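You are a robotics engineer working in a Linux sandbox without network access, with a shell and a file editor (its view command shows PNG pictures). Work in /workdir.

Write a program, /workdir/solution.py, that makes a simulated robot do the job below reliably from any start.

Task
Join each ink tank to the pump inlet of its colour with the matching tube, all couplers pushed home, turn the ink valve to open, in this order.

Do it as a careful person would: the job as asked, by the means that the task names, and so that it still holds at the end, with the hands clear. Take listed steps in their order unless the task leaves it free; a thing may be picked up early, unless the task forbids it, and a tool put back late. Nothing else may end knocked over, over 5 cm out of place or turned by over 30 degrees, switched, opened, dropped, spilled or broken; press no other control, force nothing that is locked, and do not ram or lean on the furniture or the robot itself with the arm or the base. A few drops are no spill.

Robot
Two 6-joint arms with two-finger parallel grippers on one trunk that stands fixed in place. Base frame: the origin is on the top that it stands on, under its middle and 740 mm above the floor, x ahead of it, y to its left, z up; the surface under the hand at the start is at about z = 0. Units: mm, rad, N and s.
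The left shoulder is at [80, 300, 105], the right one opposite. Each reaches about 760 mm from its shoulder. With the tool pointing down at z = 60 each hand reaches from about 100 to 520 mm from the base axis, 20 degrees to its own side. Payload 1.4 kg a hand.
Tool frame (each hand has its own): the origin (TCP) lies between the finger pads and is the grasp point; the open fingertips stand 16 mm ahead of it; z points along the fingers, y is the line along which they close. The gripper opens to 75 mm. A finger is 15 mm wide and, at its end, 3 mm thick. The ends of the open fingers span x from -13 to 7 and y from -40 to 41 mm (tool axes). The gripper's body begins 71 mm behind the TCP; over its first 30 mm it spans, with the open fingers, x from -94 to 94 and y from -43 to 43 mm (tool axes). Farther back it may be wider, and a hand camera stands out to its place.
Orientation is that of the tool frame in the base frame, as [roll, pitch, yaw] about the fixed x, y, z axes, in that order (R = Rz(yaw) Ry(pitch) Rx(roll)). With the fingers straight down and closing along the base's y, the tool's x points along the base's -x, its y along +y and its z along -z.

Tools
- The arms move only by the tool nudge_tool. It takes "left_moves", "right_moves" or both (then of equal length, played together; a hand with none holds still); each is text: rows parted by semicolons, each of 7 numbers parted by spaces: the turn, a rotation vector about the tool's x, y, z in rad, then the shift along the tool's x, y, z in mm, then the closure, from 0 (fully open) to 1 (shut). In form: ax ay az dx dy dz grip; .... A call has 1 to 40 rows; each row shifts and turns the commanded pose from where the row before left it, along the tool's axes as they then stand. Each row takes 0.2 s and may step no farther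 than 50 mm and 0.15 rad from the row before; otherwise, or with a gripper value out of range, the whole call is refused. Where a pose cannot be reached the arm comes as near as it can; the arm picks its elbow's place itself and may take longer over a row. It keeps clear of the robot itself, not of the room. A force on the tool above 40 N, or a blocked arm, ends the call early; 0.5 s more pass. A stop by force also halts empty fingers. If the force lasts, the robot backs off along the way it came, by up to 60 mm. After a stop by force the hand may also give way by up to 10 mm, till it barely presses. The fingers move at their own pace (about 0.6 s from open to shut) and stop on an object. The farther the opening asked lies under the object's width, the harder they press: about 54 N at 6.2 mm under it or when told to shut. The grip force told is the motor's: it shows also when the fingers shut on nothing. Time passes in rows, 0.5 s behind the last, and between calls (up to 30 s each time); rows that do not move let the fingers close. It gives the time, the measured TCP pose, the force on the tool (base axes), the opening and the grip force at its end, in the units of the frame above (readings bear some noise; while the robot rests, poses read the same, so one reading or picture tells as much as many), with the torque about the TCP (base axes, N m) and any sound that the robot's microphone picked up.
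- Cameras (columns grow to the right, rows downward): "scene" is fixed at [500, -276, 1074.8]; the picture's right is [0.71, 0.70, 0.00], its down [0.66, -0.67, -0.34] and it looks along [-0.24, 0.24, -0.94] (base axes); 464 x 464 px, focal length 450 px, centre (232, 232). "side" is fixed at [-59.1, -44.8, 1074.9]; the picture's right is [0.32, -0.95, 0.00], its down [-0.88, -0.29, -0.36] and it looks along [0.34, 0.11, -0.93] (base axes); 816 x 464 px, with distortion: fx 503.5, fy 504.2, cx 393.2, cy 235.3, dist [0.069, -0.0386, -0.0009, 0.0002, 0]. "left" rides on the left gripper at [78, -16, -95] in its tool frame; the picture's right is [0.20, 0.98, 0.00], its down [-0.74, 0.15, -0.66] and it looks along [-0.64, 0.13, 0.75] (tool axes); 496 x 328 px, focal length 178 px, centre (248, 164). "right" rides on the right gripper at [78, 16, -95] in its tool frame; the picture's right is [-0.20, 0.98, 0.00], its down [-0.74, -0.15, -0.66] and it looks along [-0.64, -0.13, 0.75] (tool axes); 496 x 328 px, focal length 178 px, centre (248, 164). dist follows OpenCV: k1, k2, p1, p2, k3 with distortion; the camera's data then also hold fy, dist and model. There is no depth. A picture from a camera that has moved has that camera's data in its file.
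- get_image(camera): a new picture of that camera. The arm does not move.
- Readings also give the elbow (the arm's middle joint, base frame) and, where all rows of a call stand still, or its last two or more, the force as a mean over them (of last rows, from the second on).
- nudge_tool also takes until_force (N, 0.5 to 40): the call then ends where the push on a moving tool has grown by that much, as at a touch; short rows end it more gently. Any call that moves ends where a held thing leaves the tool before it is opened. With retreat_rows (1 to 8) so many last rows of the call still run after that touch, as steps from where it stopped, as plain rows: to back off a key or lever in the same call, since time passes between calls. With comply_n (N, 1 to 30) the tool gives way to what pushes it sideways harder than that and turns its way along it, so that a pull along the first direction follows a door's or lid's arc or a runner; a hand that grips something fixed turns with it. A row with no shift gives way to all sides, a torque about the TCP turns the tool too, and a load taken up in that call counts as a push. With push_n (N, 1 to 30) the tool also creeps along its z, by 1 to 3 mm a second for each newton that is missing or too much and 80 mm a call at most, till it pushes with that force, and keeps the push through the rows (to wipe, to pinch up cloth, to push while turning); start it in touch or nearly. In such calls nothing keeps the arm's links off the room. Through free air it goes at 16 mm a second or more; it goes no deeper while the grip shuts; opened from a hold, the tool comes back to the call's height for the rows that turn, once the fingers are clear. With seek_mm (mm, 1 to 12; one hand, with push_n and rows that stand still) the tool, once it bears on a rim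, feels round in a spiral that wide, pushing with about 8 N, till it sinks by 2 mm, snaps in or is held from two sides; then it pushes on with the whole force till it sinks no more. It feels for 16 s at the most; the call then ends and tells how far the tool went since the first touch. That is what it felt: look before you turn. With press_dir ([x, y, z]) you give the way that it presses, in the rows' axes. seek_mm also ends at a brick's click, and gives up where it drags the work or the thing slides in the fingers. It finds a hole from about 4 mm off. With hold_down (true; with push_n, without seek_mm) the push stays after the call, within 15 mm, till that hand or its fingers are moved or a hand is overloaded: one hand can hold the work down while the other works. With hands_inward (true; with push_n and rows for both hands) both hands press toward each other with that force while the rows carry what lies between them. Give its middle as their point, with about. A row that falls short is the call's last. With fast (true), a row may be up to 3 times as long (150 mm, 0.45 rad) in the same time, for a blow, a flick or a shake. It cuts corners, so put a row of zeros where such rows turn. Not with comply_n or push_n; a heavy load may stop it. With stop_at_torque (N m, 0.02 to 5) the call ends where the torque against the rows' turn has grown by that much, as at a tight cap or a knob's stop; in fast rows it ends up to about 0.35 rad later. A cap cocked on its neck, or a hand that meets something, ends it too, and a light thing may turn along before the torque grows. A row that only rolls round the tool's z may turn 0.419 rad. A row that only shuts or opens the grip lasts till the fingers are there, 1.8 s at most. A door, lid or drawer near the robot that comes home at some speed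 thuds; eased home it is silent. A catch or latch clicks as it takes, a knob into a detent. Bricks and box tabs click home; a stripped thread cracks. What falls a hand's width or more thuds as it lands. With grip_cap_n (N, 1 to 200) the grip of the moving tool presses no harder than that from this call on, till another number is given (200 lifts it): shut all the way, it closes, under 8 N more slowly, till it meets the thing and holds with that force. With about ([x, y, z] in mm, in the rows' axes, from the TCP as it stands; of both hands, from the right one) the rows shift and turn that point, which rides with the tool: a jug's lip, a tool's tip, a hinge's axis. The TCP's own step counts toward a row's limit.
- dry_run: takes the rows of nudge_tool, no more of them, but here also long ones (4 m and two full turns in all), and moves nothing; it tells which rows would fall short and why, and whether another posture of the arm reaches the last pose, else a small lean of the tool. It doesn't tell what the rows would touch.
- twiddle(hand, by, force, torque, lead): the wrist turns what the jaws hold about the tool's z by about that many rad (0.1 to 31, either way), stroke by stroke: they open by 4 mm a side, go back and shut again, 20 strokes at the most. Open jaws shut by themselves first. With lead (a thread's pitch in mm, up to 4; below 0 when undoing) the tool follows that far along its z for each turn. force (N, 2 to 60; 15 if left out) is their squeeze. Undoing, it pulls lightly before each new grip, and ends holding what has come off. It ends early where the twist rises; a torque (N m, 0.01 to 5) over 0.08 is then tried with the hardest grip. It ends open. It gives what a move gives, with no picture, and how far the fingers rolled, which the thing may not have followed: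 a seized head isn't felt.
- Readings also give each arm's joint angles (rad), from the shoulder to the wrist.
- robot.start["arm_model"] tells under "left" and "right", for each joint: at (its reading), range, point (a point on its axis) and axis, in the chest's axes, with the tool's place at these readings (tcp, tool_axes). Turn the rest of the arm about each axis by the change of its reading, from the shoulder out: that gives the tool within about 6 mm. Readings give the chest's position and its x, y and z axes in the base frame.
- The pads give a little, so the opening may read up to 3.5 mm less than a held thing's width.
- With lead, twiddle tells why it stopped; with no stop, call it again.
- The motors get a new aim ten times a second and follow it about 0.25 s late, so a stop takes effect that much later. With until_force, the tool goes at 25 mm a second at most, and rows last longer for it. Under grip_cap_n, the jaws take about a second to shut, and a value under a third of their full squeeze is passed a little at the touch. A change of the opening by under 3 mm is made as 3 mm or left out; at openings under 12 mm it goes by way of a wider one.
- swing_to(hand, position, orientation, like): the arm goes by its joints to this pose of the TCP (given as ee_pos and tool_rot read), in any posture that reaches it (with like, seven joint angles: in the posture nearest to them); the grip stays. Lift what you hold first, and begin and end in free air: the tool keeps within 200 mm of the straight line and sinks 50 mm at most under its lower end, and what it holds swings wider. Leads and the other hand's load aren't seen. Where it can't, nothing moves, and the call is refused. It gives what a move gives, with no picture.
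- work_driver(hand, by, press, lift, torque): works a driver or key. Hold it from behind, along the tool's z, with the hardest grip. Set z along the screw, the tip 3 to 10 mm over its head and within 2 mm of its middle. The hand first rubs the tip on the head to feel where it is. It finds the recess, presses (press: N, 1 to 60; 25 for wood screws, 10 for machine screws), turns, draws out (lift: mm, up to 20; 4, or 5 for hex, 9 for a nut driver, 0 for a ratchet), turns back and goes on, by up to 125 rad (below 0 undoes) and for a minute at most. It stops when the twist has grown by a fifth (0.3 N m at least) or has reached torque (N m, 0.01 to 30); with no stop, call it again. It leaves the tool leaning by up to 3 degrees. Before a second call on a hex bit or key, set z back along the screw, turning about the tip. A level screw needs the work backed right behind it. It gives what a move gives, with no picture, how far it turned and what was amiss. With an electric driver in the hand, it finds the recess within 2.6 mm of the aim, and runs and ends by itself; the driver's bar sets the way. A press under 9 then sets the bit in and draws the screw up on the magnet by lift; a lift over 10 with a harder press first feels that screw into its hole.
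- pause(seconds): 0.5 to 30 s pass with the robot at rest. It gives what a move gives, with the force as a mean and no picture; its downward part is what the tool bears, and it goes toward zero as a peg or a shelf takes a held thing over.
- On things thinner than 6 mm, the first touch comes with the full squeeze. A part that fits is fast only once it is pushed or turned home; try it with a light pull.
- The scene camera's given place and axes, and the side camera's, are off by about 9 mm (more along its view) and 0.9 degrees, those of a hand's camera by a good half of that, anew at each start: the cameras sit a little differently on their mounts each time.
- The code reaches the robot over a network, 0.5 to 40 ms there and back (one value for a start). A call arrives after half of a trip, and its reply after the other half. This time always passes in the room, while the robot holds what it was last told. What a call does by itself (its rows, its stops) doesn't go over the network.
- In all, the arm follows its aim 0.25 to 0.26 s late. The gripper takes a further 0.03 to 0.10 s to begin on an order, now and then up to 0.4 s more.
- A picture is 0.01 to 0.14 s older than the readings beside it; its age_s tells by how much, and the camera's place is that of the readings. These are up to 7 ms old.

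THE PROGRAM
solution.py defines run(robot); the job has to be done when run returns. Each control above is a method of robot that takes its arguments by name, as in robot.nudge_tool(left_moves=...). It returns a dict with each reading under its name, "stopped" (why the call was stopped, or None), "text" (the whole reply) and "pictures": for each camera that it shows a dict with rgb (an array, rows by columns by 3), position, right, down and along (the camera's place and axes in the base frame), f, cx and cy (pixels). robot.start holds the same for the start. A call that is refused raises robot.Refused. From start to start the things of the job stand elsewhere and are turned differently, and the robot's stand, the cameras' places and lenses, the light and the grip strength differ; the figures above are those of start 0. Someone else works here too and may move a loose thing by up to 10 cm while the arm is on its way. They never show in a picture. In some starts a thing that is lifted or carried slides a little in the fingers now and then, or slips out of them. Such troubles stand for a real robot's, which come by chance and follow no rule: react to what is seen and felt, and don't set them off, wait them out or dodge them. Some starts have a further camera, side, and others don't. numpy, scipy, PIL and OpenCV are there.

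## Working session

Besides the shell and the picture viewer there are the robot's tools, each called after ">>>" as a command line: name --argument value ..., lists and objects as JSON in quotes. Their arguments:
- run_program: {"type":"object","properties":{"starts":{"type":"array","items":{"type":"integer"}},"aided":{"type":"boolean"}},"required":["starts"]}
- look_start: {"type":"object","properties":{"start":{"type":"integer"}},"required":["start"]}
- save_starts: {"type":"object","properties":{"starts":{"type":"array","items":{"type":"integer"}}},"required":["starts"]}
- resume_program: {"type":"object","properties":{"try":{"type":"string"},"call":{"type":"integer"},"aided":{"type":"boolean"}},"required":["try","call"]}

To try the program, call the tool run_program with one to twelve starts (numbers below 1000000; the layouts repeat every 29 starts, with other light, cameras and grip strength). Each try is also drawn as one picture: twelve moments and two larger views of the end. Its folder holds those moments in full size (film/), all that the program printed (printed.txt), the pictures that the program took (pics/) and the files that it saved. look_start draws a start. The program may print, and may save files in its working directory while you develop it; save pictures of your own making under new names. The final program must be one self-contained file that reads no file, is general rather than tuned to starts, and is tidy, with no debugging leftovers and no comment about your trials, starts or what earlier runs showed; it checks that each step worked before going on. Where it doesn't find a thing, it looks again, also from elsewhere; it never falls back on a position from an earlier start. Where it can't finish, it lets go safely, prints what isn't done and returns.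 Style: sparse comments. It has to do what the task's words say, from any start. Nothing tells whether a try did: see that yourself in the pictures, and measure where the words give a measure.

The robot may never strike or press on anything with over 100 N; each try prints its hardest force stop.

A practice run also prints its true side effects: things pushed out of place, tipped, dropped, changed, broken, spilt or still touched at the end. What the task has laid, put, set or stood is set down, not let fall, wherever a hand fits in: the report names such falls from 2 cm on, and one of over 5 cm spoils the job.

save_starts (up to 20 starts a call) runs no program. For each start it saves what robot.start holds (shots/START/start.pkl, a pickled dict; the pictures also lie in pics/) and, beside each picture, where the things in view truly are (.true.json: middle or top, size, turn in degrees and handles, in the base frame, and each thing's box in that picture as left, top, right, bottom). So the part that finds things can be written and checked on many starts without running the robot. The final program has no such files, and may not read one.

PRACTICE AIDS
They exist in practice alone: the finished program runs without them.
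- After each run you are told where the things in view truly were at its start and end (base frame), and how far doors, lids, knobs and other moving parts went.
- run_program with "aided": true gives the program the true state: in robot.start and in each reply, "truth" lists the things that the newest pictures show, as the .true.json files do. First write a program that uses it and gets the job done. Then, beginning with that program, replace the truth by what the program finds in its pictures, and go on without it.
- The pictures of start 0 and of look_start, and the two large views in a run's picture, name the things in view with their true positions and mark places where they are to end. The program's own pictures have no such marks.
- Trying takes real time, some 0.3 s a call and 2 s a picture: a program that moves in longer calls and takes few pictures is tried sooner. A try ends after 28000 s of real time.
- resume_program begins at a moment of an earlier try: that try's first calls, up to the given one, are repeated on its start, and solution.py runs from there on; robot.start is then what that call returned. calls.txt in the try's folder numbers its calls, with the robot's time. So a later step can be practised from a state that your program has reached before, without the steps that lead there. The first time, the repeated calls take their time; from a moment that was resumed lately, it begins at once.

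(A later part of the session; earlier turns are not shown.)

```bash
cd /workdir && cat src/a_geom.py src/b_view.py
```

```text
"""Joins six ink tanks to the pump inlets with their tubes, then opens the ink valve.

Poses are 4x4 matrices in mm. Work is planned in the panel frame: its origin is on
the table under the middle of the pump's face, x goes into the face, y left, z up.
"""
import itertools
from collections import Counter, namedtuple

import cv2
import numpy as np
from scipy.optimize import least_squares, linear_sum_assignment
from scipy.spatial.transform import Rotation

COLOURS = ("black", "cyan", "magenta", "yellow", "white", "green")
SIDES = {"left": 1, "right": -1}
X, Y, Z = np.eye(3)

SOCKET_Y = np.array([300, 240, 180, 100, 60, 20, -20, -60, -100, -180, -240, -300.0])
INLETS, OUTLETS = (3, 4, 5, 6, 7, 8), (0, 1, 2, 9, 10, 11)
SOCKET_Z, RING_R, FOOT = 44.8, 13.5, 1.2
PUMP_HALF, PUMP_TOP = 128.5, 83.2
RACK_IN, RACK_OUT, RACK_TOP = 146.0, 332.8, 67.2

# A coupler, along its axis from the middle of its body.
BODY_R, BODY_HALF, NOSE_END, TAIL_END, TAIL_R = 7.5, 14.0, 25.0, -22.0, 4.0
HOME_DEPTH, TUBE_LENGTH = 11.0, 340.0

# The valve's lever, and its bearing from the hub when open.
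HUB, LEVER_REACH, LEVER_OPEN = np.array([54.0, 0, 104.5]), 37.0, -np.pi
FURNITURE = [((0, -RACK_OUT, 0), (200, RACK_OUT, PUMP_TOP)), ((-900, -900, -99), (900, 900, -4)),
             ((-1, RACK_IN, 0), (200, RACK_OUT, 185)), ((-1, -RACK_OUT, 0), (200, -RACK_IN, 185))]

# The hand, in the tool frame.
FULL_OPENING, GRASP_OPENING = 75.0, 26.0
FINGERTIP = np.array([2.5, 1.65, 16.0])
FINGER_FRONT = 6.0
FINGER = np.array([[3, 0, 17], [3, 3.5, 17], [-4, 0, 16], [6, 7, -4], [4, 26, -42],
                   [2, 29, -68], [2, 0, -68], [-50, 0, -62.0]])
GRIPPER_BODY = np.array(list(itertools.product((-94, 2), (-46, 46), (-66, -101))), float)
HAND = np.vstack([np.linspace((x, y * 16, 16), (x * 4, y * 42, -60), 8) for x in (-4, 4) for y in (-1, 1)]
                 + list(itertools.product(np.linspace(-94, 94, 9), np.linspace(-43, 43, 5), (-71, -101)))
                 + list(itertools.product((-45, 0, 45), (-46, 0, 46), (-145, -190))))

# The arms: friction (rad) and stiffness (N mm/rad) of the joints, and how far their model may be off.
DEAD_BAND = np.array([3.0, 6.0, 7.0, 6.5, 4.5, 4.5]) / 1000
STIFFNESS = np.array([80, 80, 80, 10, 10, 10]) * 1000.0
BENDING, LEAST_ELBOW = 0.2, 0.6
MODEL_SPREAD = np.array([1.2, 1.2, 1.2, 0.007, 0.007, 0.007])
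# Joint offsets; the panel's x, y and yaw; shift and turn of the hand.
MODEL_PRIOR = np.array([0.02, 0.02, 0.02, 0.04, 0.04, 0.06, 60, 300, 0.1, 1, 1, 1, 0.008, 0.008, 0.008])

PANEL_GUESS_X = 435.0
TRAVEL_X, TRAVEL_Z, CARRY_X, CARRY_Z = -110.0, 105.0, -80.0, 55.0
# Places to look from, for the left arm: x, y, z, yaw, lean.
FIRST_LOOKS = ((-145, 330, 140, 0, 0), (-145, 200, 170, -0.35, 0.7), (-145, 180, 140, 0, 0),
               (-145, 140, 110, 0.2, 0.73), (-145, 30, 140, 0, 0), (-145, 60, 170, 0, 0.5))
TABLE_LOOKS = ((-145, 370, 140), (-85, 260, 140), (-145, 150, 140), (-85, 50, 140))
SURVEY_SHIFTS = ((0, 0), (50, -45), (-30, 40), (100, 60))


class Trouble(Exception):
    pass


class Stopped(Trouble):
    pass


def rot(vector):
    return Rotation.from_rotvec(vector).as_matrix()


def rotvec(matrix):
    return Rotation.from_matrix(matrix).as_rotvec()


def unit(v):
    return v / (np.linalg.norm(v, axis=-1, keepdims=True) + 1e-12)


def wrap(angle):
    return (angle + np.pi) % (2 * np.pi) - np.pi


def pose(rotation=np.eye(3), position=(0, 0, 0)):
    t = np.eye(4)
    t[:3, :3], t[:3, 3] = rotation, position
    return t


def inv(t):
    return pose(t[:3, :3].T, -t[:3, :3].T @ t[:3, 3])


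def carry(t, points):
    return np.asarray(points, float) @ t[:3, :3].T + t[:3, 3]


def nudged(t, step):
    return pose(rot(step[3:6]) @ t[:3, :3], t[:3, 3] + step[:3])


def shifted(t, shift):
    return pose(t[:3, :3], t[:3, 3] + shift)


def difference(a, b):
    return np.r_[a[:3, 3] - b[:3, 3], rotvec(a[:3, :3] @ b[:3, :3].T)]


def between(a, b, count):
    change = difference(b, a)
    return [nudged(a, change * (k + 1) / count) for k in range(count)]


def camera_pose(picture):
    axes = np.c_[picture["right"], picture["down"], picture["along"]]
    return pose(Rotation.from_matrix(axes).as_matrix(), picture["position"])


def tool_pose(position, yaw=0.0, lean=0.0):
    """Fingers down, then leant so that they point ahead along the yaw."""
    return pose(rot(Z * yaw) @ rot(-Y * lean) @ np.diag([-1.0, 1, -1]), position)


def yaw_of(tool):
    return np.arctan2(-tool[0, 1], tool[1, 1])


def heading(yaw, pitch=0.0):
    return np.array([np.cos(yaw) * np.cos(pitch), np.sin(yaw) * np.cos(pitch), np.sin(pitch)])


def bearing_of(v):
    """The yaw of a direction, from -270 to 90 degrees."""
    return np.arctan2(v[0], -v[1]) - np.pi / 2


def socket_at(index):
    return np.array([0, SOCKET_Y[index], SOCKET_Z])


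def softened(residual, scale):
    return np.sign(residual) * scale * np.sqrt(np.log1p((residual / scale) ** 2))


def lattice(*ranges):
    return np.stack(np.meshgrid(*ranges, indexing="ij"), -1).astype(float)


class Panel:
    """What is known about the sockets."""

    def __init__(self):
        self.colours, self.plugged = ["any"] * len(SOCKET_Y), set()

    def free(self, colour):
        return [i for i, c in enumerate(self.colours) if c == colour and i not in self.plugged]

    def clearance(self, tool):
        """Least distance from the hand to the table, the pump, the tanks and the plugged couplers."""
        boxes = FURNITURE + [(socket_at(i) - (38, 8, 8), socket_at(i) + 8) for i in self.plugged]
        low, high = np.array(boxes).transpose(1, 0, 2)
        points = carry(tool, HAND)[:, None]
        return np.maximum(low - points, points - high).max(-1).min()

    def hidden(self, points, eye):
        """Which points of the face the plugged couplers hide from the eye."""
        if not self.plugged:
            return np.zeros(len(points), bool)
        depths = np.arange(-1.0, -40, -6)[:, None, None]
        passing = points + (eye - points) * depths / eye[0]
        sockets = np.array([socket_at(i) for i in self.plugged])
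        return (np.linalg.norm((passing[:, :, None] - sockets)[..., 1:], axis=-1) < BODY_R + 2).any((0, 2))


class Chain:
    """Kinematics of one arm in the base frame."""

    def __init__(self, model, chest):
        self.used = [i for i, axis in enumerate(model["axis"]) if any(axis)]
        self.zero = np.array(model["at"])[self.used]
        self.low, self.high = np.array(model["range"])[self.used].T
        self.axes = unit(np.array(model["axis"], float)[self.used]) @ chest[:3, :3].T
        self.points = carry(chest, np.array(model["point"])[self.used])
        axes = Rotation.from_matrix(np.array(model["tool_axes"]).T).as_matrix()
        self.tool = chest @ pose(axes, model["tcp"])

    def links(self, q):
        t, axes, points = np.eye(4), [], []
        for turn, axis, point in zip(rot(self.axes * (q - self.zero)[:, None]), self.axes, self.points):
            axes.append(t[:3, :3] @ axis)
            points.append(t[:3, :3] @ point + t[:3, 3])
            t = t @ pose(turn, point - turn @ point)
        return t @ self.tool, np.array(axes), np.array(points)

    def forward(self, q):
        return self.links(q)[0]

    def jacobian(self, q):
        t, axes, points = self.links(q)
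        return np.r_[np.cross(axes, t[:3, 3] - points).T, axes.T]

    def inverse(self, target, q, margin=-0.1):
        """Joint angles near q that reach the target inside the limits, or None."""
        for _ in range(30):
            error = difference(target, self.forward(q))
            if np.abs(error * [1, 1, 1, 200, 200, 200]).max() < 0.01:
                return q if np.all((q > self.low + margin) & (q < self.high - margin)) else None
            step = np.linalg.lstsq(self.jacobian(q), error, rcond=None)[0]
            q = q + step * min(1, 0.4 / np.abs(step).max())
        return None


def sample(image, uv):
    flat = np.asarray(uv, np.float32).reshape(-1, 2)
    grid = np.zeros((len(flat) // 1024 + 1, 1024, 2), np.float32)
    grid.reshape(-1, 2)[:len(flat)] = np.clip(flat, -9999, 9999)
    values = cv2.remap(image, grid, None, cv2.INTER_LINEAR, borderMode=cv2.BORDER_REPLICATE)
    return values.reshape(-1, *image.shape[2:])[:len(flat)].reshape(uv.shape[:-1] + image.shape[2:])


def above(value, limit, width):
    return np.clip(0.5 + (value - limit) / width, 0, 1)


def likeness(tone, kind):
    """How much (0 to 1) tones look like a kind of surface; see View.tone."""
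    red, blue, light = np.moveaxis(tone, -1, 0)
    if kind == "cyan":
        return above(-red, 0.2, 0.16) * above(blue, 0.11, 0.08)
    if kind == "magenta":
        return above(red, 0.52, 0.24) * above(blue, 0.17, 0.14)
    if kind == "yellow":
        return above(-blue, 0.3, 0.2) * above(red, 0.05, 0.1) * above(-red, -0.6, 0.2)
    if kind == "green":
        return above(-blue, 0.13, 0.1) * above(-red, 0.03, 0.1)
    if kind == "red":
        return above(red, 0.6, 0.3) * above(-blue, -0.13, 0.12)
    if kind == "face":
        return (above(-abs(red - 0.1), -0.16, 0.06) * above(-abs(blue - 0.11), -0.1, 0.04)
                * above(-light, 0.2, 0.1))
    if kind == "black":
        return above(-abs(red - 0.15), -0.25, 0.08) * above(-abs(blue), -0.15, 0.08) * above(-light, 0.6, 0.3)
    neutral = above(-abs(red - 0.21), -0.15, 0.08) * above(-abs(blue), -0.14, 0.08)
    if kind == "white":
        return neutral * above(light, -0.45, 0.3)
    return neutral


class View:
    """One hand-camera picture, with the camera's pose in the panel frame."""

    def __init__(self, picture, camera, mount, opening):
        self.rgb = picture["rgb"].astype(np.float32)
        self.focal = picture["f"]
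        self.centre = np.array([picture["cx"], picture["cy"]]) - 0.5
        self.size = np.array(self.rgb.shape[1::-1])
        self.camera, self.mount, self.opening = camera, mount, opening
        self.hand = self.hand_mask()
        self.table = self.table_colour()
        self.tones = self.tone(cv2.GaussianBlur(self.rgb, (0, 0), 0.6))
        self.maps = {}

    @property
    def tool(self):
        return self.camera @ inv(self.mount)

    def project(self, points, camera=None):
        camera = self.camera if camera is None else camera
        local = (points - camera[:3, 3]) @ camera[:3, :3]
        return local[..., :2] / np.maximum(local[..., 2:], 1) * self.focal + self.centre

    def rays(self, uv, camera=None):
        camera = self.camera if camera is None else camera
        flat = (np.asarray(uv, float) - self.centre) / self.focal
        return np.concatenate([flat, np.ones_like(flat[..., :1])], -1) @ camera[:3, :3].T

    def inside(self, uv, border=3):
        return np.all((uv > border) & (uv < self.size - 1 - border), -1)

    def clear(self, uv, border=3):
        return self.inside(uv, border) & (sample(self.hand, uv) < 0.5)

    def hand_mask(self):
        mask = np.zeros(self.rgb.shape[:2], np.uint8)
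        fingers = [(FINGER + Y * self.opening / 2) * [1, side, 1] for side in (1, -1)]
        for part in fingers + [GRIPPER_BODY]:
            outline = cv2.convexHull(self.project(part, self.mount).round().astype(np.int32))
            cv2.fillConvexPoly(mask, outline, 1)
        return cv2.dilate(mask, np.ones((3, 3))).astype(np.float32)

    def table_colour(self):
        uv = np.stack(np.meshgrid(*(np.arange(2, n, 4) for n in self.size)), -1)
        rays, eye = self.rays(uv), self.camera[:3, 3]
        reach = -eye[2] / np.minimum(rays[..., 2], -1e-3)
        spot = eye + rays * reach[..., None]
        on_table = (abs(spot[..., 0] + 200) < 185) & (abs(spot[..., 1]) < 480) & self.clear(uv)
        pixels = self.rgb[uv[..., 1], uv[..., 0]]
        return np.median(pixels[on_table] if on_table.sum() > 50 else pixels[:15].reshape(-1, 3), 0)

    def tone(self, rgb):
        """Log red/green, log blue/green and log green, each relative to the table top."""
        r, g, b = np.moveaxis(np.log((rgb + 8) / (self.table + 8)), -1, 0)
        return np.stack([r - g, b - g, g], -1)

    def map(self, kind):
        if kind not in self.maps:
            self.maps[kind] = likeness(self.tones, kind).astype(np.float32)
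        return self.maps[kind]

    def edges(self, uv, normals, reach, fits, gap=2.5):
        """Looks along each normal for the sharpest edge whose inner and outer tones fit."""
        w = int(gap * 2)
        steps = np.arange(-reach - gap, reach + gap + 0.01, 0.5)
        line = sample(self.rgb, uv[:, None] + normals[:, None] * steps[:, None])
        tones, n = self.tone(line), len(steps)
        ahead, behind = line[:, w + 2:n - w + 2], line[:, w - 2:n - w - 2]
        visible = np.linalg.norm(np.sqrt(ahead + 8) - np.sqrt(behind + 8), axis=-1) > 0.6
        slope = np.linalg.norm((ahead / 255) ** 2.2 - (behind / 255) ** 2.2, axis=-1)
        score = slope * visible * fits(tones[:, :-2 * w], tones[:, 2 * w:])
        rows, best = np.arange(len(uv)), np.clip(score.argmax(1), 1, score.shape[1] - 2)
        before, peak, after = (slope[rows, best + k] for k in (-1, 0, 1))
        found = (score[rows, best] > 0) & (peak >= before) & (peak >= after)
        offset = steps[w + best] + 0.25 * (before - after) / np.minimum(before - 2 * peak + after, -1e-9)
        return found, uv + normals * offset[:, None]


def find_mount(views, nominal):
    """Places the camera on the gripper from where the open fingertips show."""
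    light = np.sort([(v.rgb.mean(2) / v.table.mean()) ** 2.2 for v in views], 0)[-1].astype(np.float32)
    view, rays = views[0], []
    spread = view.opening + 2 * FINGERTIP[1]
    along, across = np.meshgrid(np.arange(-30, 22, 0.25), np.arange(-22, 22, 0.25), indexing="ij")
    for side in (-1, 1):
        tip = np.array([FINGERTIP[0], side * spread / 2, FINGERTIP[2]])
        uv = view.project(tip, nominal)
        ahead = unit(view.project(tip + Z, nominal) - uv)
        grid = uv + along[..., None] * ahead + across[..., None] * [-ahead[1], ahead[0]]
        patch = sample(light, grid)
        dark = patch < (np.percentile(patch, 4) + np.percentile(patch[along > 0], 30)) / 2
        labels = cv2.connectedComponents(dark.astype(np.uint8))[1]
        finger = labels == np.bincount(labels[0], dark[0]).argmax()
        end = along[finger].max()
        middle = across[finger & (along > end - 3)].mean()
        rays.append(view.rays(uv + end * ahead + middle * np.array([-ahead[1], ahead[0]]), nominal))
    lengths = np.linalg.lstsq(np.c_[-rays[0], rays[1]], Y * spread, rcond=None)[0]
    tips = np.array(rays) * lengths[:, None]
    place = FINGERTIP * [1, 0, 1] - tips.mean(0)
    misfit = np.linalg.norm(tips[1] - tips[0] - Y * spread)
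    if misfit > 2.5 or np.linalg.norm(place - nominal[:3, 3]) > 20:
        return None
    return pose(nominal[:3, :3], place)


def face_outline():
    """Points on the rings and box edges of the face: place, outward normal, ring or -1."""
    angles = np.arange(24) * np.pi / 12
    spokes = np.c_[0 * angles, np.cos(angles), np.sin(angles)]
    parts = [(socket_at(i) + spokes * RING_R, spokes, i) for i in range(len(SOCKET_Y))]
    lines = [((-PUMP_HALF, FOOT), (PUMP_HALF, FOOT), -Z, 24), ((-PUMP_HALF, PUMP_TOP), (PUMP_HALF, PUMP_TOP), Z, 24)]
    for side in (1, -1):
        lines += [((side * RACK_IN, FOOT), (side * RACK_OUT, FOOT), -Z, 20),
                  ((side * RACK_OUT, 0), (side * RACK_OUT, RACK_TOP), side * Y, 12),
                  ((side * PUMP_HALF, 0), (side * PUMP_HALF, PUMP_TOP), side * Y, 8)]
    for start, end, normal, count in lines:
        parts.append((np.linspace((0, *start), (0, *end), count + 2)[1:-1], np.tile(normal, (count, 1)), -1))
    return (np.vstack([p[0] for p in parts]), np.vstack([p[1] for p in parts]),
            np.concatenate([np.full(len(p[0]), p[2]) for p in parts]))


FACE_POINTS, FACE_NORMALS, FACE_RING = face_outline()


def ring_edge(inner, outer, colour):
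    brighter = inner[..., 2] - outer[..., 2]
    if colour == "white":
        return (likeness(inner, "neutral") > 0.5) & (brighter > 0.3)
    if colour == "black":
        return (abs(inner[..., 0] - 0.17) < 0.2) & (abs(inner[..., 1] - 0.04) < 0.12) & (brighter < -0.2)
    return likeness(inner, colour) > 0.5


def track_face(view, panel, spread, reaches):
    """Fits the camera pose to the face's edges. Returns (pose, information) or None."""
    camera, rings = view.camera, np.array([panel.colours[i] if i >= 0 else "" for i in FACE_RING], object)
    exposed = ~panel.hidden(FACE_POINTS, camera[:3, 3])

    def fits(inner, outer):
        good = (likeness(inner, "face") > 0.5) & (outer[..., 2] > inner[..., 2] + 0.18) & (rings == "")[:, None]
        for colour in COLOURS:
            rows = (rings == colour) | (rings == "any")
            good[rows] |= ring_edge(inner[rows], outer[rows], colour) & (likeness(outer[rows], "face") > 0.5)
        return good

    for reach in reaches:
        uv = view.project(FACE_POINTS, camera)
        normals = unit(view.project(FACE_POINTS + np.cross(FACE_NORMALS, X), camera) - uv)[:, ::-1] * [1, -1]
        stretch = ((view.project(FACE_POINTS + FACE_NORMALS, camera) - uv) * normals).sum(1)
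        normals *= np.sign(stretch)[:, None]
        usable = exposed & view.clear(uv, 4) & (abs(stretch) > 0.3)
        usable &= (FACE_POINTS - camera[:3, 3]) @ camera[:3, 2] > 20
        found, seen = view.edges(uv, normals, reach, fits)
        found &= usable
        if found.sum() < 30:
            return None

        def misses(trial):
            return ((view.project(FACE_POINTS[found], trial) - seen[found]) * normals[found]).sum(1)

        def cost(step):
            trial = nudged(camera, step)
            return np.r_[softened(misses(trial), reach / 5) / 0.5, difference(trial, view.camera) / spread]

        fit = least_squares(cost, np.zeros(6), x_scale=[1] * 3 + [0.01] * 3, max_nfev=12)
        camera = nudged(camera, fit.x)
    close = abs(misses(camera)) < 0.7
    on_rings = (close & (FACE_RING[found] >= 0)).sum()
    if on_rings < 20 or on_rings < 0.25 * (usable & (FACE_RING >= 0)).sum() or close.mean() < 0.65:
        return None
    return camera, fit.jac[:-6].T @ fit.jac[:-6]


def ring_scores(view, y, z):
    """For a grid on the face: per colour, how well a ring of it fits at each place."""
    grid = np.stack(np.meshgrid(0.0, y, z, indexing="ij"), -1)[0]
    uv = view.project(grid)
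    clear = view.clear(uv).astype(np.float32)
    radius = np.hypot(*np.mgrid[-20:21, -20:21])
    band, around = (((radius > a) & (radius < b)).astype(np.float32) for a, b in ((5.5, 11), (16, 19.5)))

    def mean(values, kernel):
        return cv2.filter2D(values * clear, -1, kernel / kernel.sum())

    light = sample(view.tones, uv)[..., 2]
    face = mean(sample(view.map("face"), uv), around)
    brighter = mean(light, band) - mean(light, around)
    scores = []
    for colour in COLOURS:
        if colour in ("black", "white"):
            contrast = above(brighter, 0.4, 0.3) if colour == "white" else above(-brighter, 0.25, 0.2)
        else:
            contrast = 1
        scores.append(mean(sample(view.map("neutral" if colour == "white" else colour), uv), band) * contrast * face)
    return np.array(scores)


def find_face(view):
    """Finds the row of sockets from a rough camera pose. Returns a better one or None."""
    y, z = np.arange(-480.0, 480), np.arange(-20.0, 110)
    score = cv2.GaussianBlur(ring_scores(view, y, z).max(0), (0, 0), 1.5)
    peaks = np.argwhere((score == cv2.dilate(score, np.ones((25, 25)))) & (score > 0.4))
    spots = y[peaks[:, 0]] + 1j * z[peaks[:, 1]]
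    best, matches = 0, None
    for (a, b), (i, j) in itertools.product(itertools.permutations(spots, 2),
                                            itertools.combinations(range(len(SOCKET_Y)), 2)):
        scale = (a - b) / (SOCKET_Y[i] - SOCKET_Y[j])
        if abs(scale - 1) > 0.25:
            continue
        gaps = abs((a + scale * (SOCKET_Y - SOCKET_Y[i]))[:, None] - spots)
        support = np.clip(1 - (gaps.min(1) / 9) ** 2, 0, 1).sum()
        if support > best:
            best, matches = support, [(k, spots[row.argmin()]) for k, row in enumerate(gaps) if row.min() < 9]
    if best < 6:
        return None
    sockets = np.array([socket_at(k) for k, _ in matches])
    seen = view.project(np.array([[0, spot.real, spot.imag] for _, spot in matches]))
    start = shifted(view.camera, Y * np.median([SOCKET_Y[k] - spot.real for k, spot in matches]))
    fit = least_squares(lambda s: np.r_[(view.project(sockets, nudged(start, s)) - seen).ravel(),
                                        s / [30, 30, 8, 0.06, 0.04, 0.06]], np.zeros(6), loss="soft_l1")
    return nudged(start, fit.x)


def read_colours(views):
    """The colour of each socket, or None if one of them is in doubt."""
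    y, z = np.arange(-330.0, 331), SOCKET_Z + np.arange(-22, 23)
    places = (SOCKET_Y - y[0]).astype(int)
    score = np.max([ring_scores(view, y, z)[:, places, 22] for view in views], 0).T
    colours = [None] * len(SOCKET_Y)
    for group in (INLETS, OUTLETS):
        for row, column in zip(*linear_sum_assignment(-score[list(group)])):
            if score[group[row], column] < 0.3:
                return None
            colours[group[row]] = COLOURS[column]
    return colours
```

```bash
cd /workdir && cat src/c_coupler.py
```

```text
class Coupler:
    """Middle of the body, and the axis from tail to nose."""

    def __init__(self, colour, centre, axis, quality=0.0):
        self.colour, self.centre, self.axis, self.quality = colour, np.asarray(centre, float), axis, quality
        self.sightings = []

    @property
    def yaw(self):
        return np.arctan2(self.axis[1], self.axis[0])

    def at(self, along):
        return self.centre + np.multiply.outer(along, self.axis)

    def apart(self, other):
        return np.linalg.norm((self.centre - other.centre)[:2])

    def moved(self, t):
        return Coupler(self.colour, carry(t, self.centre), t[:3, :3] @ self.axis, self.quality)

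    def nudged(self, step):
        return Coupler(self.colour, self.centre + step[:3], rot(step[3:6]) @ self.axis)

    def outline(self, view, ends, count):
        """Offsets from the centre, and normals in the picture, along the silhouette of a round part."""
        side = unit(np.cross(self.axis, view.camera[:3, 1]))
        angles = np.arange(48) * np.pi / 24
        circle = np.outer(np.cos(angles), side) + np.outer(np.sin(angles), np.cross(side, self.axis))
        rims = np.vstack([along * self.axis + radius * circle for along, radius in ends])
        uv = view.project(self.centre + rims)
        hull = cv2.convexHull(uv.astype(np.float32), clockwise=False, returnPoints=False)[:, 0]
        hull = np.r_[hull, hull[0]]
        runs = np.diff(uv[hull], axis=0)
        marks = np.r_[0, np.cumsum(np.linalg.norm(runs, axis=1))]
        places = (np.arange(count) + 0.5) * marks[-1] / count
        offsets = np.stack([np.interp(places, marks, rims[hull, k]) for k in range(3)], -1)
        return offsets, unit(runs[np.searchsorted(marks, places) - 1][:, ::-1] * [1, -1]), uv[hull]


TABLE_LIMITS = (-340, -6, -620, 620)
BODY = ((-BODY_HALF, BODY_R), (BODY_HALF, BODY_R))
TAIL = ((TAIL_END, TAIL_R - 0.5), (-BODY_HALF, TAIL_R + 0.4))


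def probe(view, centres, axes):
    """A function that reads a likeness at places along and beside each of these couplers."""
    sight = unit(centres - view.camera[:3, 3])
    across = unit(np.cross(axes, sight))
    slant = (axes * sight).sum(-1, keepdims=True)
    bulge = np.minimum(4.5 * abs(slant) / np.sqrt(1 - slant ** 2), 25)[..., None]

    def mean(kind, alongs, sides, beyond=0):
        along, side = (np.ravel(g)[:, None] for g in np.meshgrid(alongs, sides))
        along = along + beyond * np.sign(along) * bulge
        uv = view.project(centres[:, None] + along * axes[:, None] + side * across[:, None])
        return (sample(view.map(kind), uv) * view.clear(uv, 0)).reshape(len(centres), len(sides), -1)

    return mean


def lying_score(view, colour, centres, axes):
    """How well a coupler of this colour, at each of these places, explains the picture."""
    mean = probe(view, centres, axes)
    body = mean(colour, (-11, -5, 0, 6, 12), (-5, 0, 5)).mean((1, 2))
    flanks = mean(colour, (-11, -4, 4, 11), (-10.5, 10.5)).mean((1, 2))
    ends = mean(colour, (-17.5, 17.5), (-6.5, 6.5), 1).mean((1, 2))
    tube = (mean(colour, (-27, -31, -35), (-1.5, 0, 1.5)).max(1) - mean(colour, (29, 33, 37), (0,))[:, 0]).mean(1)
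    tail = (mean("white", (-18, -20), (-1.5, 1.5)) - mean("white", (18, 20), (-1.5, 1.5), 0.5)).mean((1, 2))
    return body - 0.7 * flanks - 0.4 * ends + 0.2 * tube + 0.2 * tail


def best_lying(view, colour, centre, yaws, along, across):
    yaw, ahead, aside = (np.ravel(g) for g in np.meshgrid(yaws, along, across))
    axes = np.c_[np.cos(yaw), np.sin(yaw), 0 * yaw]
    centres = centre + ahead[:, None] * axes + aside[:, None] * np.cross(Z, axes)
    score = lying_score(view, colour, centres, axes)
    best = score.argmax()
    return Coupler(colour, centres[best], axes[best], score[best])


def fit_coupler(view, coupler, priors, reaches=(4, 2.5, 2)):
    """Fits the silhouettes of body and tail. The quality is the share of the body's that is seen."""
    colour = coupler.colour

    def body_edge(inner, outer):
        good = likeness(inner, colour) - likeness(outer, colour) > 0.45
        if colour == "black":
            good |= (likeness(inner, colour) > 0.5) & (outer[..., 2] > inner[..., 2] + 0.3)
        return good

    def tail_edge(inner, outer):
        return (likeness(inner, "neutral") > 0.5) & (likeness(outer, "white") < likeness(inner, "white") - 0.4)

    for reach in reaches:
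        offsets, normals, _ = coupler.outline(view, BODY, 64)
        tail_offsets, tail_normals, tail_hull = coupler.outline(view, TAIL, 24)
        uv, tail_uv = view.project(coupler.centre + offsets), view.project(coupler.centre + tail_offsets)
        hull = tail_hull.astype(np.float32)
        usable = np.array([cv2.pointPolygonTest(hull, tuple(map(float, p)), True) < -1 for p in uv])
        usable &= view.clear(uv)
        found, seen = view.edges(uv, normals, reach, body_edge, 2)
        found &= usable
        tail_found, tail_seen = view.edges(tail_uv, tail_normals, min(reach, 2.5), tail_edge, 1.5)
        tail_found &= (view.camera[:3, 3] - coupler.centre) @ coupler.axis > 0
        tail_found &= view.clear(tail_uv)
        offsets, normals, seen = (np.r_[a[found], b[tail_found]] for a, b in
                                  ((offsets, tail_offsets), (normals, tail_normals), (seen, tail_seen)))
        if len(offsets) < 12:
            return Coupler(colour, coupler.centre, coupler.axis)

        def misses(step):
            return ((view.project(coupler.centre + step[:3] + offsets @ rot(step[3:]).T) - seen) * normals).sum(1)

        def cost(step):
            return np.r_[softened(misses(step), reach / 4) / 0.6, priors(coupler.nudged(step)),
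                         100 * step[3:] @ coupler.axis]

        step = least_squares(cost, np.zeros(6), x_scale=[1] * 3 + [0.03] * 3, max_nfev=12).x
        close = abs(misses(step)) < 0.9
        coupler = coupler.nudged(step)
    coupler.quality = close[:found.sum()].sum() / max(usable.sum(), 40)
    return coupler


def on_table(coupler):
    return [(coupler.centre[2] - BODY_R) / 1.2, coupler.axis[2] / 0.04]


def lying_couplers(view, colour, limits):
    """The couplers of a colour that lie within limits (x0, x1, y0, y1) on the table."""
    x, y = np.arange(limits[0], limits[1], 1.5), np.arange(limits[2], limits[3], 1.5)
    grid = np.stack(np.meshgrid(x, y, BODY_R, indexing="ij"), -1)[:, :, 0]
    uv = view.project(grid)
    eye = view.camera[:3, 3]
    near = (np.linalg.norm(grid - eye, axis=-1) < 380) & ((grid - eye) @ view.camera[:3, 2] > 40)
    blobs = cv2.GaussianBlur(sample(view.map(colour), uv) * view.clear(uv, 0) * near, (0, 0), 3)
    blobs = blobs - 0.5 * cv2.GaussianBlur(blobs, (0, 0), 10)
    peaks = np.argwhere((blobs == cv2.dilate(blobs, np.ones((9, 9)))) & (blobs > 0.42))
    found = []
    for peak in sorted(map(tuple, peaks), key=lambda p: -blobs[p])[:10]:
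        rough = best_lying(view, colour, grid[peak], np.arange(24) * np.pi / 12, np.arange(-9, 10, 3), (-2, 0, 2))
        rough = best_lying(view, colour, rough.centre, rough.yaw + np.arange(-3, 4) * 0.06,
                           np.arange(-2, 3), (-1, 0, 1))
        if rough.quality < 0.6:
            continue
        coupler = fit_coupler(view, rough, on_table, (2.5, 2))
        if coupler.quality > 0.35 and coupler.axis @ rough.axis > 0.92 and coupler.apart(rough) < 10:
            coupler.quality *= rough.quality
            found.append(coupler)
    return distinct(found)


def distinct(couplers):
    kept = []
    for coupler in sorted(couplers, key=lambda c: -c.quality):
        if all(coupler.apart(other) > 14 for other in kept):
            kept.append(coupler)
    return kept


def fused(sightings, start):
    """One coupler from (eye, fit, error) sightings, each of which tells directions but hardly range."""
    eyes, errors = np.array([s[0] for s in sightings]), np.array([s[2] for s in sightings])[:, None]
    sights = unit(np.array([s[1].centre for s in sightings]) - eyes)
    normals = np.cross(sights, [s[1].axis for s in sightings])

    def cost(step):
        trial = start.nudged(step)
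        misses = np.c_[np.cross(trial.centre - eyes, sights), 40 * normals @ trial.axis] / errors
        return np.r_[softened(misses.ravel(), 2), softened(np.array(on_table(trial)), 1.2),
                     100 * step[3:] @ start.axis]

    coupler = start.nudged(least_squares(cost, np.zeros(6), x_scale=[1] * 3 + [0.03] * 3, max_nfev=15).x)
    coupler.sightings, coupler.quality = sightings, sum(s[1].quality for s in sightings)
    return coupler


def nose_first(views, coupler):
    """How much better the views fit the coupler as it is than turned end for end."""
    centres, both = np.tile(coupler.centre, (2, 1)), np.array([coupler.axis, -coupler.axis])
    leads = [-np.diff(lying_score(view, coupler.colour, centres, both))[0] for view in views]
    return np.average(leads, weights=[np.linalg.norm(view.camera[:3, 3] - coupler.centre) ** -2 for view in views])


def find_couplers(views, colour):
    """The loose couplers of a colour that the views show, the surest first."""
    fits = [(view.camera[:3, 3], fit) for view in views for fit in lying_couplers(view, colour, TABLE_LIMITS)]
    found = []
    for best in distinct([fit for _, fit in fits]):
        group = [(eye, fit, 0.6 + np.linalg.norm(fit.centre - eye) / 200) for eye, fit in fits
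                 if fit.apart(best) < 14 and abs(fit.axis @ best.axis) > 0.9]
        coupler = fused(group, best)
        if nose_first(views, coupler) < 0:
            coupler.axis = -coupler.axis
        found.append(coupler)
    return [coupler for coupler in distinct(found) if coupler.quality > 0.6]


def refit(view, coupler):
    """The coupler as a closer view shows it, or None if it is not there."""
    def near(trial):
        return np.r_[(trial.centre - coupler.centre) / 3, (trial.axis - coupler.axis) / 0.05]

    fit = fit_coupler(view, coupler, near, (6, 4, 2.5, 2))
    note('   refit', cs(fit))  #dbg
    if fit.quality < 0.3:
        return None
    earlier = [(eye, seen, max(error, 1.2)) for eye, seen, error in coupler.sightings]
    return fused(earlier + [(view.camera[:3, 3], fit, 0.3)], fit)


def seated(colour, socket, depth=HOME_DEPTH):
    return Coupler(colour, socket_at(socket) + X * (depth - NOSE_END), X)


def standing_out(views, colour, socket):
    """How far the socket's coupler stands out from home, or None if none is seen in it."""
    home, outs, scores = seated(colour, socket), np.arange(-3, 10, 0.5), []
    for view in views:
        sight = home.at(-BODY_HALF) - view.camera[:3, 3]
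        if np.linalg.norm(sight) > 290 or abs(unit(sight)[0]) > 0.8 or not view.clear(view.project(home.at(-outs - 16))).all():
            continue
        mean = probe(view, home.at(-outs), np.tile(X, (len(outs), 1)))
        body, shoulder = mean(colour, (-12, -9, -6), (-5.5, 0, 5.5)), mean(colour, (-16.5,), (-6.5, 6.5), 1)
        tail, around = mean("white", (-16, -18, -20), (-1.5, 1.5)), mean("white", (-11, -9, -25, -27), (-1.5, 1.5))
        first, second = (body, shoulder) if colour == "white" else (tail, around)
        scores.append((first.mean((1, 2)) - second.mean((1, 2))) * (body.mean((1, 2)) > 0.6))
    scores = [score for score in scores if score.max() > 0.5]
    if not scores:
        return None
    score = np.mean(scores, 0)
    return outs[score > score.max() - 0.1].mean()


def lever_bearing(view):
    """Where the valve's lever points from its hub, or None if that is not plain."""
    offsets = lattice(np.arange(-70, 31), np.arange(-70, 31), (0,))[:, :, 0]
    uv = view.project(HUB + offsets)
    clear, red = view.clear(uv), sample(view.tones, uv)[..., 0]
    if clear.mean() < 0.5:
        return None
    low, high = np.percentile(red[clear], (40, 97))
    mask = (clear & (red > (low + high) / 2)).astype(np.uint8)
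    labels = cv2.connectedComponents(mask)[1]
    lever = labels == np.bincount(labels.ravel(), mask.ravel()).argmax()
    if high - low < 0.5 or not clear[cv2.dilate(lever.astype(np.uint8), np.ones((5, 5))) > 0].all():
        return None
    points = offsets[lever]
    along = np.linalg.eigh(np.cov(points.T))[1][:, -1]
    along *= np.sign(along @ points.mean(0))
    for _ in range(3):
        ends = [points[abs(points @ along - radius) < 6] for radius in (22, 40)]
        if min(map(len, ends)) < 50:
            return None
        along = unit(ends[0].mean(0) + ends[1].mean(0))
    if unit(ends[1].mean(0) - ends[0].mean(0)) @ along < 0.985:
        return None
    return bearing_of(along)


def occupied(views, points, skip=None):
    """How surely (0 to 1) a tube or coupler is at each point; sight lines through skip do not count."""
    least, sights = np.ones((len(COLOURS), len(points))), []
    for view in views:
        uv, eye = view.project(points), view.camera[:3, 3]
        counts = view.clear(uv) & (np.linalg.norm(points - eye, axis=1) < 420)
        if skip is not None:
            spine = skip.at(np.linspace(TAIL_END, BODY_HALF, 10)) - eye
            counts &= np.linalg.norm(np.cross(unit(points - eye)[:, None], spine), axis=-1).min(1) > BODY_R + 2
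        maps = [sample(cv2.dilate(view.map(colour), np.ones((2, 2))), uv + 0.5) for colour in COLOURS]
        least = np.where(counts, np.minimum(least, maps), least)
        sights.append(unit(points - eye) * counts[:, None])
    parallax = np.linalg.norm(np.cross(np.array(sights)[:, None], sights), axis=-1).max((0, 1))
    return least.max(0) * ((parallax > 0.35) | (points[:, 2] < 5) & np.any(sights, (0, 2)))


def clutter(views, coupler):
    """How much lies beside the coupler, and how much above it, where the fingers would go."""
    frame = pose(rot(Z * coupler.yaw), coupler.centre)
    beside = lattice(np.arange(-12, 9, 4), (-16, -13.5, -11, 11, 13.5, 16), (-5,))
    over = lattice(np.arange(-28, 9, 4), np.arange(-15, 16, 3), np.arange(9, 43, 3))
    return [occupied(views, carry(frame, zone.reshape(-1, 3)), coupler).reshape(len(zone), -1).max(1).mean()
            for zone in (beside, over)]


def held_contour(eye, centres, axes, opening):
    """Edges of held couplers in the tool frame: points, tangents, and which of them show.

    In order: rear rim (24), foot of the tail (9), far rim (9), sides (6).
    """
    centres, axes = centres[:, None], axes[:, None]
    top = unit(np.cross(np.cross(axes, eye - centres), axes))
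    side = np.cross(axes, top)

    def arc(along, radius, angles):
        cos, sin = np.cos(angles)[:, None], np.sin(angles)[:, None]
        return centres + along * axes + radius * (cos * top + sin * side), cos * side - sin * top

    height = ((eye - centres) * top).sum(-1, keepdims=True)
    graze = np.minimum(BODY_R / height, 1)
    flanks = [(centres + np.array([-7, 0, 7])[:, None] * axes + BODY_R * (graze * top + s * np.sqrt(1 - graze ** 2) * side),
               axes.repeat(3, 1)) for s in (1, -1)]
    parts = [arc(-BODY_HALF, BODY_R, np.arange(24) * np.pi / 12), arc(-BODY_HALF, TAIL_R, np.linspace(-1.5, 1.5, 9)),
             arc(BODY_HALF, BODY_R, np.linspace(-1.1, 1.1, 9))] + flanks
    points, tangents = (np.concatenate([p[k] for p in parts], 1) for k in (0, 1))
    share = (FINGER_FRONT - eye[0]) / (points[..., :1] - eye[0])
    crossing = eye + share * (points - eye)
    shown = (share[..., 0] > 1) | (abs(crossing[..., 1]) < opening / 2 - 0.7) | (crossing[..., 2] > FINGERTIP[2])
    rim = (points - eye) * (((centres - eye) * axes).sum(-1, keepdims=True) - BODY_HALF) / ((points - eye) * axes).sum(-1, keepdims=True)
    apart = np.linalg.norm(eye + rim - centres + BODY_HALF * axes, axis=-1) > BODY_R + 1.2
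    shown[:, :33] = True
    shown[:, 33:] &= apart[:, 33:]
    return points, tangents, shown


def fit_held(view, held, spread):
    """Finds the coupler between the fingers (tool frame), within about spread (mm, rad) of held."""
    eye, smooth = view.mount[:3, 3], cv2.GaussianBlur(view.rgb, (0, 0), 0.5)

    def pictured(centres, axes):
        points, tangents, shown = held_contour(eye, centres, axes, view.opening)
        uv = view.project(points, view.mount)
        return uv, unit(view.project(points + 0.1 * tangents, view.mount) - uv)[..., ::-1] * [1, -1], shown

    def strength(centres, axes):
        uv, normals, shown = pictured(centres, axes)
        a, b = sample(smooth, uv + 0.7 * normals), sample(smooth, uv - 0.7 * normals)
        contrast = np.linalg.norm(a - b, axis=-1) / ((a + b).mean(-1) + 30)
        return contrast / (contrast + 0.12), shown

    up = np.cross(Y, held.axis)
    steps = np.stack(np.meshgrid(*(np.arange(-n, n + 0.01, d) for n, d in
                                   ((2.5 * spread[0], 2.0), (2, 0.5), (2.5 * spread[0], 0.5)))), -1).reshape(-1, 3)
    centres = held.centre * [1, 0, 1] + steps @ np.array([held.axis, Y, up])
    score = strength(centres, np.tile(held.axis, (len(steps), 1)))[0][:, :33].mean(1)
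    rear = centres[np.argmax(score - 0.004 * (steps ** 2 / [spread[0] ** 2, 1, spread[0] ** 2]).sum(1))] - BODY_HALF * held.axis
    turns = np.arange(-3 * spread[1], 3 * spread[1], 0.008)
    axes = rot(np.outer(turns, Y)) @ held.axis
    score, shown = (part[:, 33:] for part in strength(rear + BODY_HALF * axes, axes))
    axis = axes[np.argmax((score * shown).sum(1) / (shown.sum(1) + 1) - 0.01 * (turns / spread[1]) ** 2)]
    found = Coupler(held.colour, rear + BODY_HALF * axis, axis)

    for reach in (1.5, 1.0):
        uv, normals, shown = (part[0] for part in pictured(found.centre[None], found.axis[None]))
        good, seen = view.edges(uv, normals, reach, lambda inner, outer: 1, 1.5)
        good &= shown

        def misses(step):
            trial = found.nudged(step)
            return ((pictured(trial.centre[None], trial.axis[None])[0][0] - seen) * normals).sum(1)

        def cost(step):
            trial = found.nudged(step)
            return np.r_[softened(misses(step)[good], 0.4) / 0.4, trial.centre[1], trial.axis[1] / 0.012,
                         (trial.centre - held.centre) / spread[0], (trial.axis - held.axis) / spread[1], 100 * step[3:] @ found.axis]

        step = least_squares(cost, np.zeros(6), x_scale=[1] * 3 + [0.03] * 3, max_nfev=10).x
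        close = good & (abs(misses(step)) < 0.6)
        found = found.nudged(step)
    found.quality = close.sum() / shown.sum()
    return found
```

```bash
cd /workdir && cat src/d_arm.py
```

```text
class Arm:
    """One arm: learns how its readings and its soft joints err, and moves in the panel frame."""

    def __init__(self, robot, name, panel):
        self.robot, self.name, self.side, self.panel = robot, name, SIDES[name], panel
        start = robot.start
        chest = pose(np.array(start["chest axes"]).T, start["chest position"])
        self.chain = Chain(start["arm_model"][name], chest)
        self.snapped = False
        self.read(start)
        self.mount = inv(self.chain.forward(self.q)) @ camera_pose(start["pictures"][name])
        self.command, self.grip, self.parked = self.q.copy(), 0.0, True
        self.model, self.local, self.sightings = np.zeros(15), np.zeros(6), []

    def read(self, reply):
        self.reply, self.opening = reply, reply[self.name + "_opening"]
        self.snapped |= "snap" in reply["text"]
        turn = Rotation.from_euler("xyz", reply[self.name + "_tool_rot"]).as_matrix()
        joints = np.array(reply[self.name + "_joint angles"])[self.chain.used]
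        refined = self.chain.inverse(pose(turn, reply[self.name + "_ee_pos"]), joints)
        self.q = joints if refined is None else refined

    @staticmethod
    def panel_pose(model):
        return pose(rot(Z * model[8]), (PANEL_GUESS_X + model[6], model[7], 0))

    def predicted(self, q, model):
        return inv(self.panel_pose(model)) @ self.chain.forward(q + model[:6]) @ nudged(np.eye(4), model[9:])

    @property
    def tool(self):
        return nudged(self.predicted(self.q, self.model), self.local)

    def solve(self, target, q, margin):
        """The joint readings near q at which the tool would be at the target, or None."""
        seat = nudged(np.eye(4), self.model[9:])
        q = self.chain.inverse(self.panel_pose(self.model) @ nudged(target, -self.local) @ inv(seat),
                               q + self.model[:6], -0.6)
        if q is None:
            return None
        q = q - self.model[:6]
        return q if np.all((q > self.chain.low + margin) & (q < self.chain.high - margin)) else None

    def reaches(self, *targets):
        q = self.chain.zero
        for target in targets:
            q = self.solve(target, q, 0.06)
            if q is None or q[2] < LEAST_ELBOW:
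                return False
        return True

    def leant(self, position, yaw=0.0, lean=0.0):
        """The tool pose at this place with the least lean, from the given one on, that is in reach."""
        for extra in np.arange(0, 0.9, 0.1):
            if self.reaches(tool_pose(position, yaw, lean + extra)):
                return tool_pose(position, yaw, lean + extra)
        return None

    def rows(self, commands):
        last, rows = self.chain.forward(self.command), []
        for command in commands:
            target = self.chain.forward(command)
            change = difference(target, last)
            count = int(max(np.linalg.norm(change[:3]) / 48, np.linalg.norm(change[3:]) / 0.145)) + 1
            for part in between(last, target, count):
                step, last = inv(last) @ part, part
                rows.append(" ".join(f"{v:.5f}" for v in (*rotvec(step[:3, :3]), *step[:3, 3], self.grip)))
        return rows

    def play(self, commands, free=True):
        """Runs through these joint commands; free tells that nothing bears on the hand at the end."""
        rows, self.parked = self.rows(commands), False
        for first in range(0, len(rows), 40):
            self.read(self.robot.nudge_tool(**{self.name + "_moves": ";".join(rows[first:first + 40])}))
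            if self.reply["stopped"] or "out of reach" in self.reply["text"]:
                self.command = self.q.copy()
                note('   STOP', self.reply['stopped'] or self.reply['text'][:200], 'snap' in self.reply['text'])  #dbg
                raise Stopped(f"the {self.name} arm was stopped: {self.reply['stopped'] or 'out of reach'}")
        self.command = commands[-1]
        if free:
            self.command = self.q + np.clip(self.command - self.q, -2.2 * DEAD_BAND, 2.2 * DEAD_BAND)

    def commands(self, targets, pace):
        """Joint commands along straight lines through the targets, ahead of them by the joints' friction."""
        last, poses, path = self.tool, [], [self.q]
        for target in targets:
            change = difference(target, last)
            count = int(max(np.linalg.norm(change[:3]), np.linalg.norm(change[3:]) * 300) / pace) + 1
            poses, last = poses + between(last, target, count), target
        for part in poses:
            solved = self.solve(part, path[-1], -0.4)
            if solved is not None:
                path += list(np.linspace(path[-1], solved, int(abs(solved - path[-1]).max() / 0.3) + 2)[1:])
        if solved is None:
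            raise Trouble(f"the {self.name} arm cannot reach that pose")
        lead, rest, commands = self.command - self.q, self.q, []
        for q in path[1:]:
            moving = abs(q - rest) > 0.002
            lead = np.where(moving, np.sign(q - rest) * DEAD_BAND, np.clip(lead, -DEAD_BAND, DEAD_BAND))
            commands.append(np.clip(q + lead, self.chain.low + 0.01, self.chain.high - 0.01))
            rest = np.where(moving, q, rest)
        return commands

    def move(self, *targets, opening=None, pace=35, free=True):
        commands = self.commands(targets, pace)
        if opening is not None:
            self.grip = 1 - opening / FULL_OPENING
        self.play(commands, free)

    def route(self, target):
        """Poses that lead up, across and on to the target, clear of the panel and the tubes."""
        def aloft(t, x):
            return pose(t[:3, :3], (min(t[0, 3], x), t[1, 3], max(t[2, 3], TRAVEL_Z)))

        here, there = aloft(self.tool, TRAVEL_X), aloft(target, TRAVEL_X)
        halfway = [tool_pose((here + there)[:3, 3] / 2, 0, 0.6)] if abs(yaw_of(here) - yaw_of(there)) > 2 else []
        return [aloft(self.tool, np.inf), here, *halfway, there, aloft(target, np.inf), target]

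    def travel(self, target, opening=None):
        self.move(*self.route(target), opening=opening)

    def clears_itself(self, *targets):
        rows = self.rows(self.commands(targets, 150))
        return "short" not in self.robot.dry_run(**{self.name + "_moves": ";".join(rows[:40])})["text"]

    def park(self):
        if not self.parked:
            self.travel(inv(self.panel_pose(self.model)) @ tool_pose((260, self.side * 430, 150), 0, 0.2))
            self.parked = True

    def set_opening(self, opening):
        self.grip = 1 - opening / FULL_OPENING
        self.play([self.command], free=False)

    def press(self, point, turn, force, shift=0):
        """Pushes with a point of the tool frame, at its present place plus a shift, with the tool so turned."""
        q = self.solve(pose(turn, carry(self.tool, point) + shift - turn @ point), self.q, -0.1)
        if q is None:
            raise Trouble(f"the {self.name} arm cannot push there")
        wrench = np.r_[force, np.cross(self.chain.forward(q)[:3, :3] @ point, force)]
        loaded = q + self.chain.jacobian(q).T @ wrench / STIFFNESS
        self.play(list(np.linspace(self.command, loaded, 4)[1:]), free=False)

    def picture(self):
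        reply = self.robot.get_image(camera=self.name)
        self.snapped |= "snap" in reply["text"]
        view = View(reply["pictures"][self.name], self.tool @ self.mount, self.mount, self.opening)
        keep(self, view)  #dbg
        return view

    def learn(self, q, camera, information):
        """Refits joint offsets, the panel's place and the hand's seat to the sightings of the face."""
        spread = np.linalg.inv(information + np.diag(1 / (10 * MODEL_SPREAD) ** 2)) + np.diag(MODEL_SPREAD ** 2)
        self.sightings.append((q, camera, np.linalg.inv(np.linalg.cholesky(spread))))
        kept = self.sightings[:8] + self.sightings[8:][-12:]

        def cost(model):
            misses = [weight @ difference(self.predicted(q, model) @ self.mount, seen) for q, seen, weight in kept]
            return np.r_[softened(np.ravel(misses), 2.5), model / MODEL_PRIOR]

        if len(kept) == 1:
            self.model[6:8] += (self.predicted(q, self.model) @ self.mount - camera)[:2, 3]
        self.model = least_squares(cost, self.model, x_scale=MODEL_PRIOR, max_nfev=8 if len(kept) < 8 else 3).x

    def register(self, view, q):
        """Finds the view's camera pose from the face. Tells whether the face was seen."""
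        view.camera = nudged(self.predicted(q, self.model), self.local) @ self.mount
        if not self.sightings:
            rough = find_face(view)
            if rough is None:
                return False
            view.camera = rough
        reaches = (6, 4, 2.5, 2) if len(self.sightings) >= 6 else (10, 6, 4, 2.5, 2)
        found = track_face(view, self.panel, MODEL_SPREAD * 7, reaches)
        view.tracked = bool(found)  #dbg
        if found:
            camera, information = found
            self.learn(q, camera, information)
            expected = self.predicted(q, self.model) @ self.mount
            gain = np.linalg.solve(information + np.diag(1 / MODEL_SPREAD ** 2), information)
            view.camera = nudged(expected, gain @ difference(camera, expected))
            self.local = difference(view.tool, self.predicted(q, self.model))
        return bool(found)

    def look(self):
        view = self.picture()
        self.register(view, self.q)
        return view

    def loaded_tool(self, force):
        """Where the tool is while a push bends the arm."""
        view = self.picture()
        view.camera = shifted(view.camera, -force * BENDING)
        found = track_face(view, self.panel, MODEL_SPREAD * 2, (4, 2.5, 2))
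        view.tracked = bool(found)  #dbg
        if found:
            view.camera = found[0]
        return view.tool

    def calibrate(self):
        """Looks over this arm's half of the table. Returns the views that show the face."""
        shots = []
        for x, y, z, yaw, lean in FIRST_LOOKS:
            self.move(tool_pose((x, self.side * y, z), self.side * yaw, lean), opening=FULL_OPENING)
            shots.append((self.picture(), self.q))
        mount = find_mount([view for view, _ in shots], self.mount)
        self.mount = self.mount if mount is None else mount
        views = []
        for view, q in shots[::-1] * 2:
            if view not in views:
                view.mount = self.mount
                view.hand = view.hand_mask()
                if self.register(view, q):
                    views.append(view)
        return views
```

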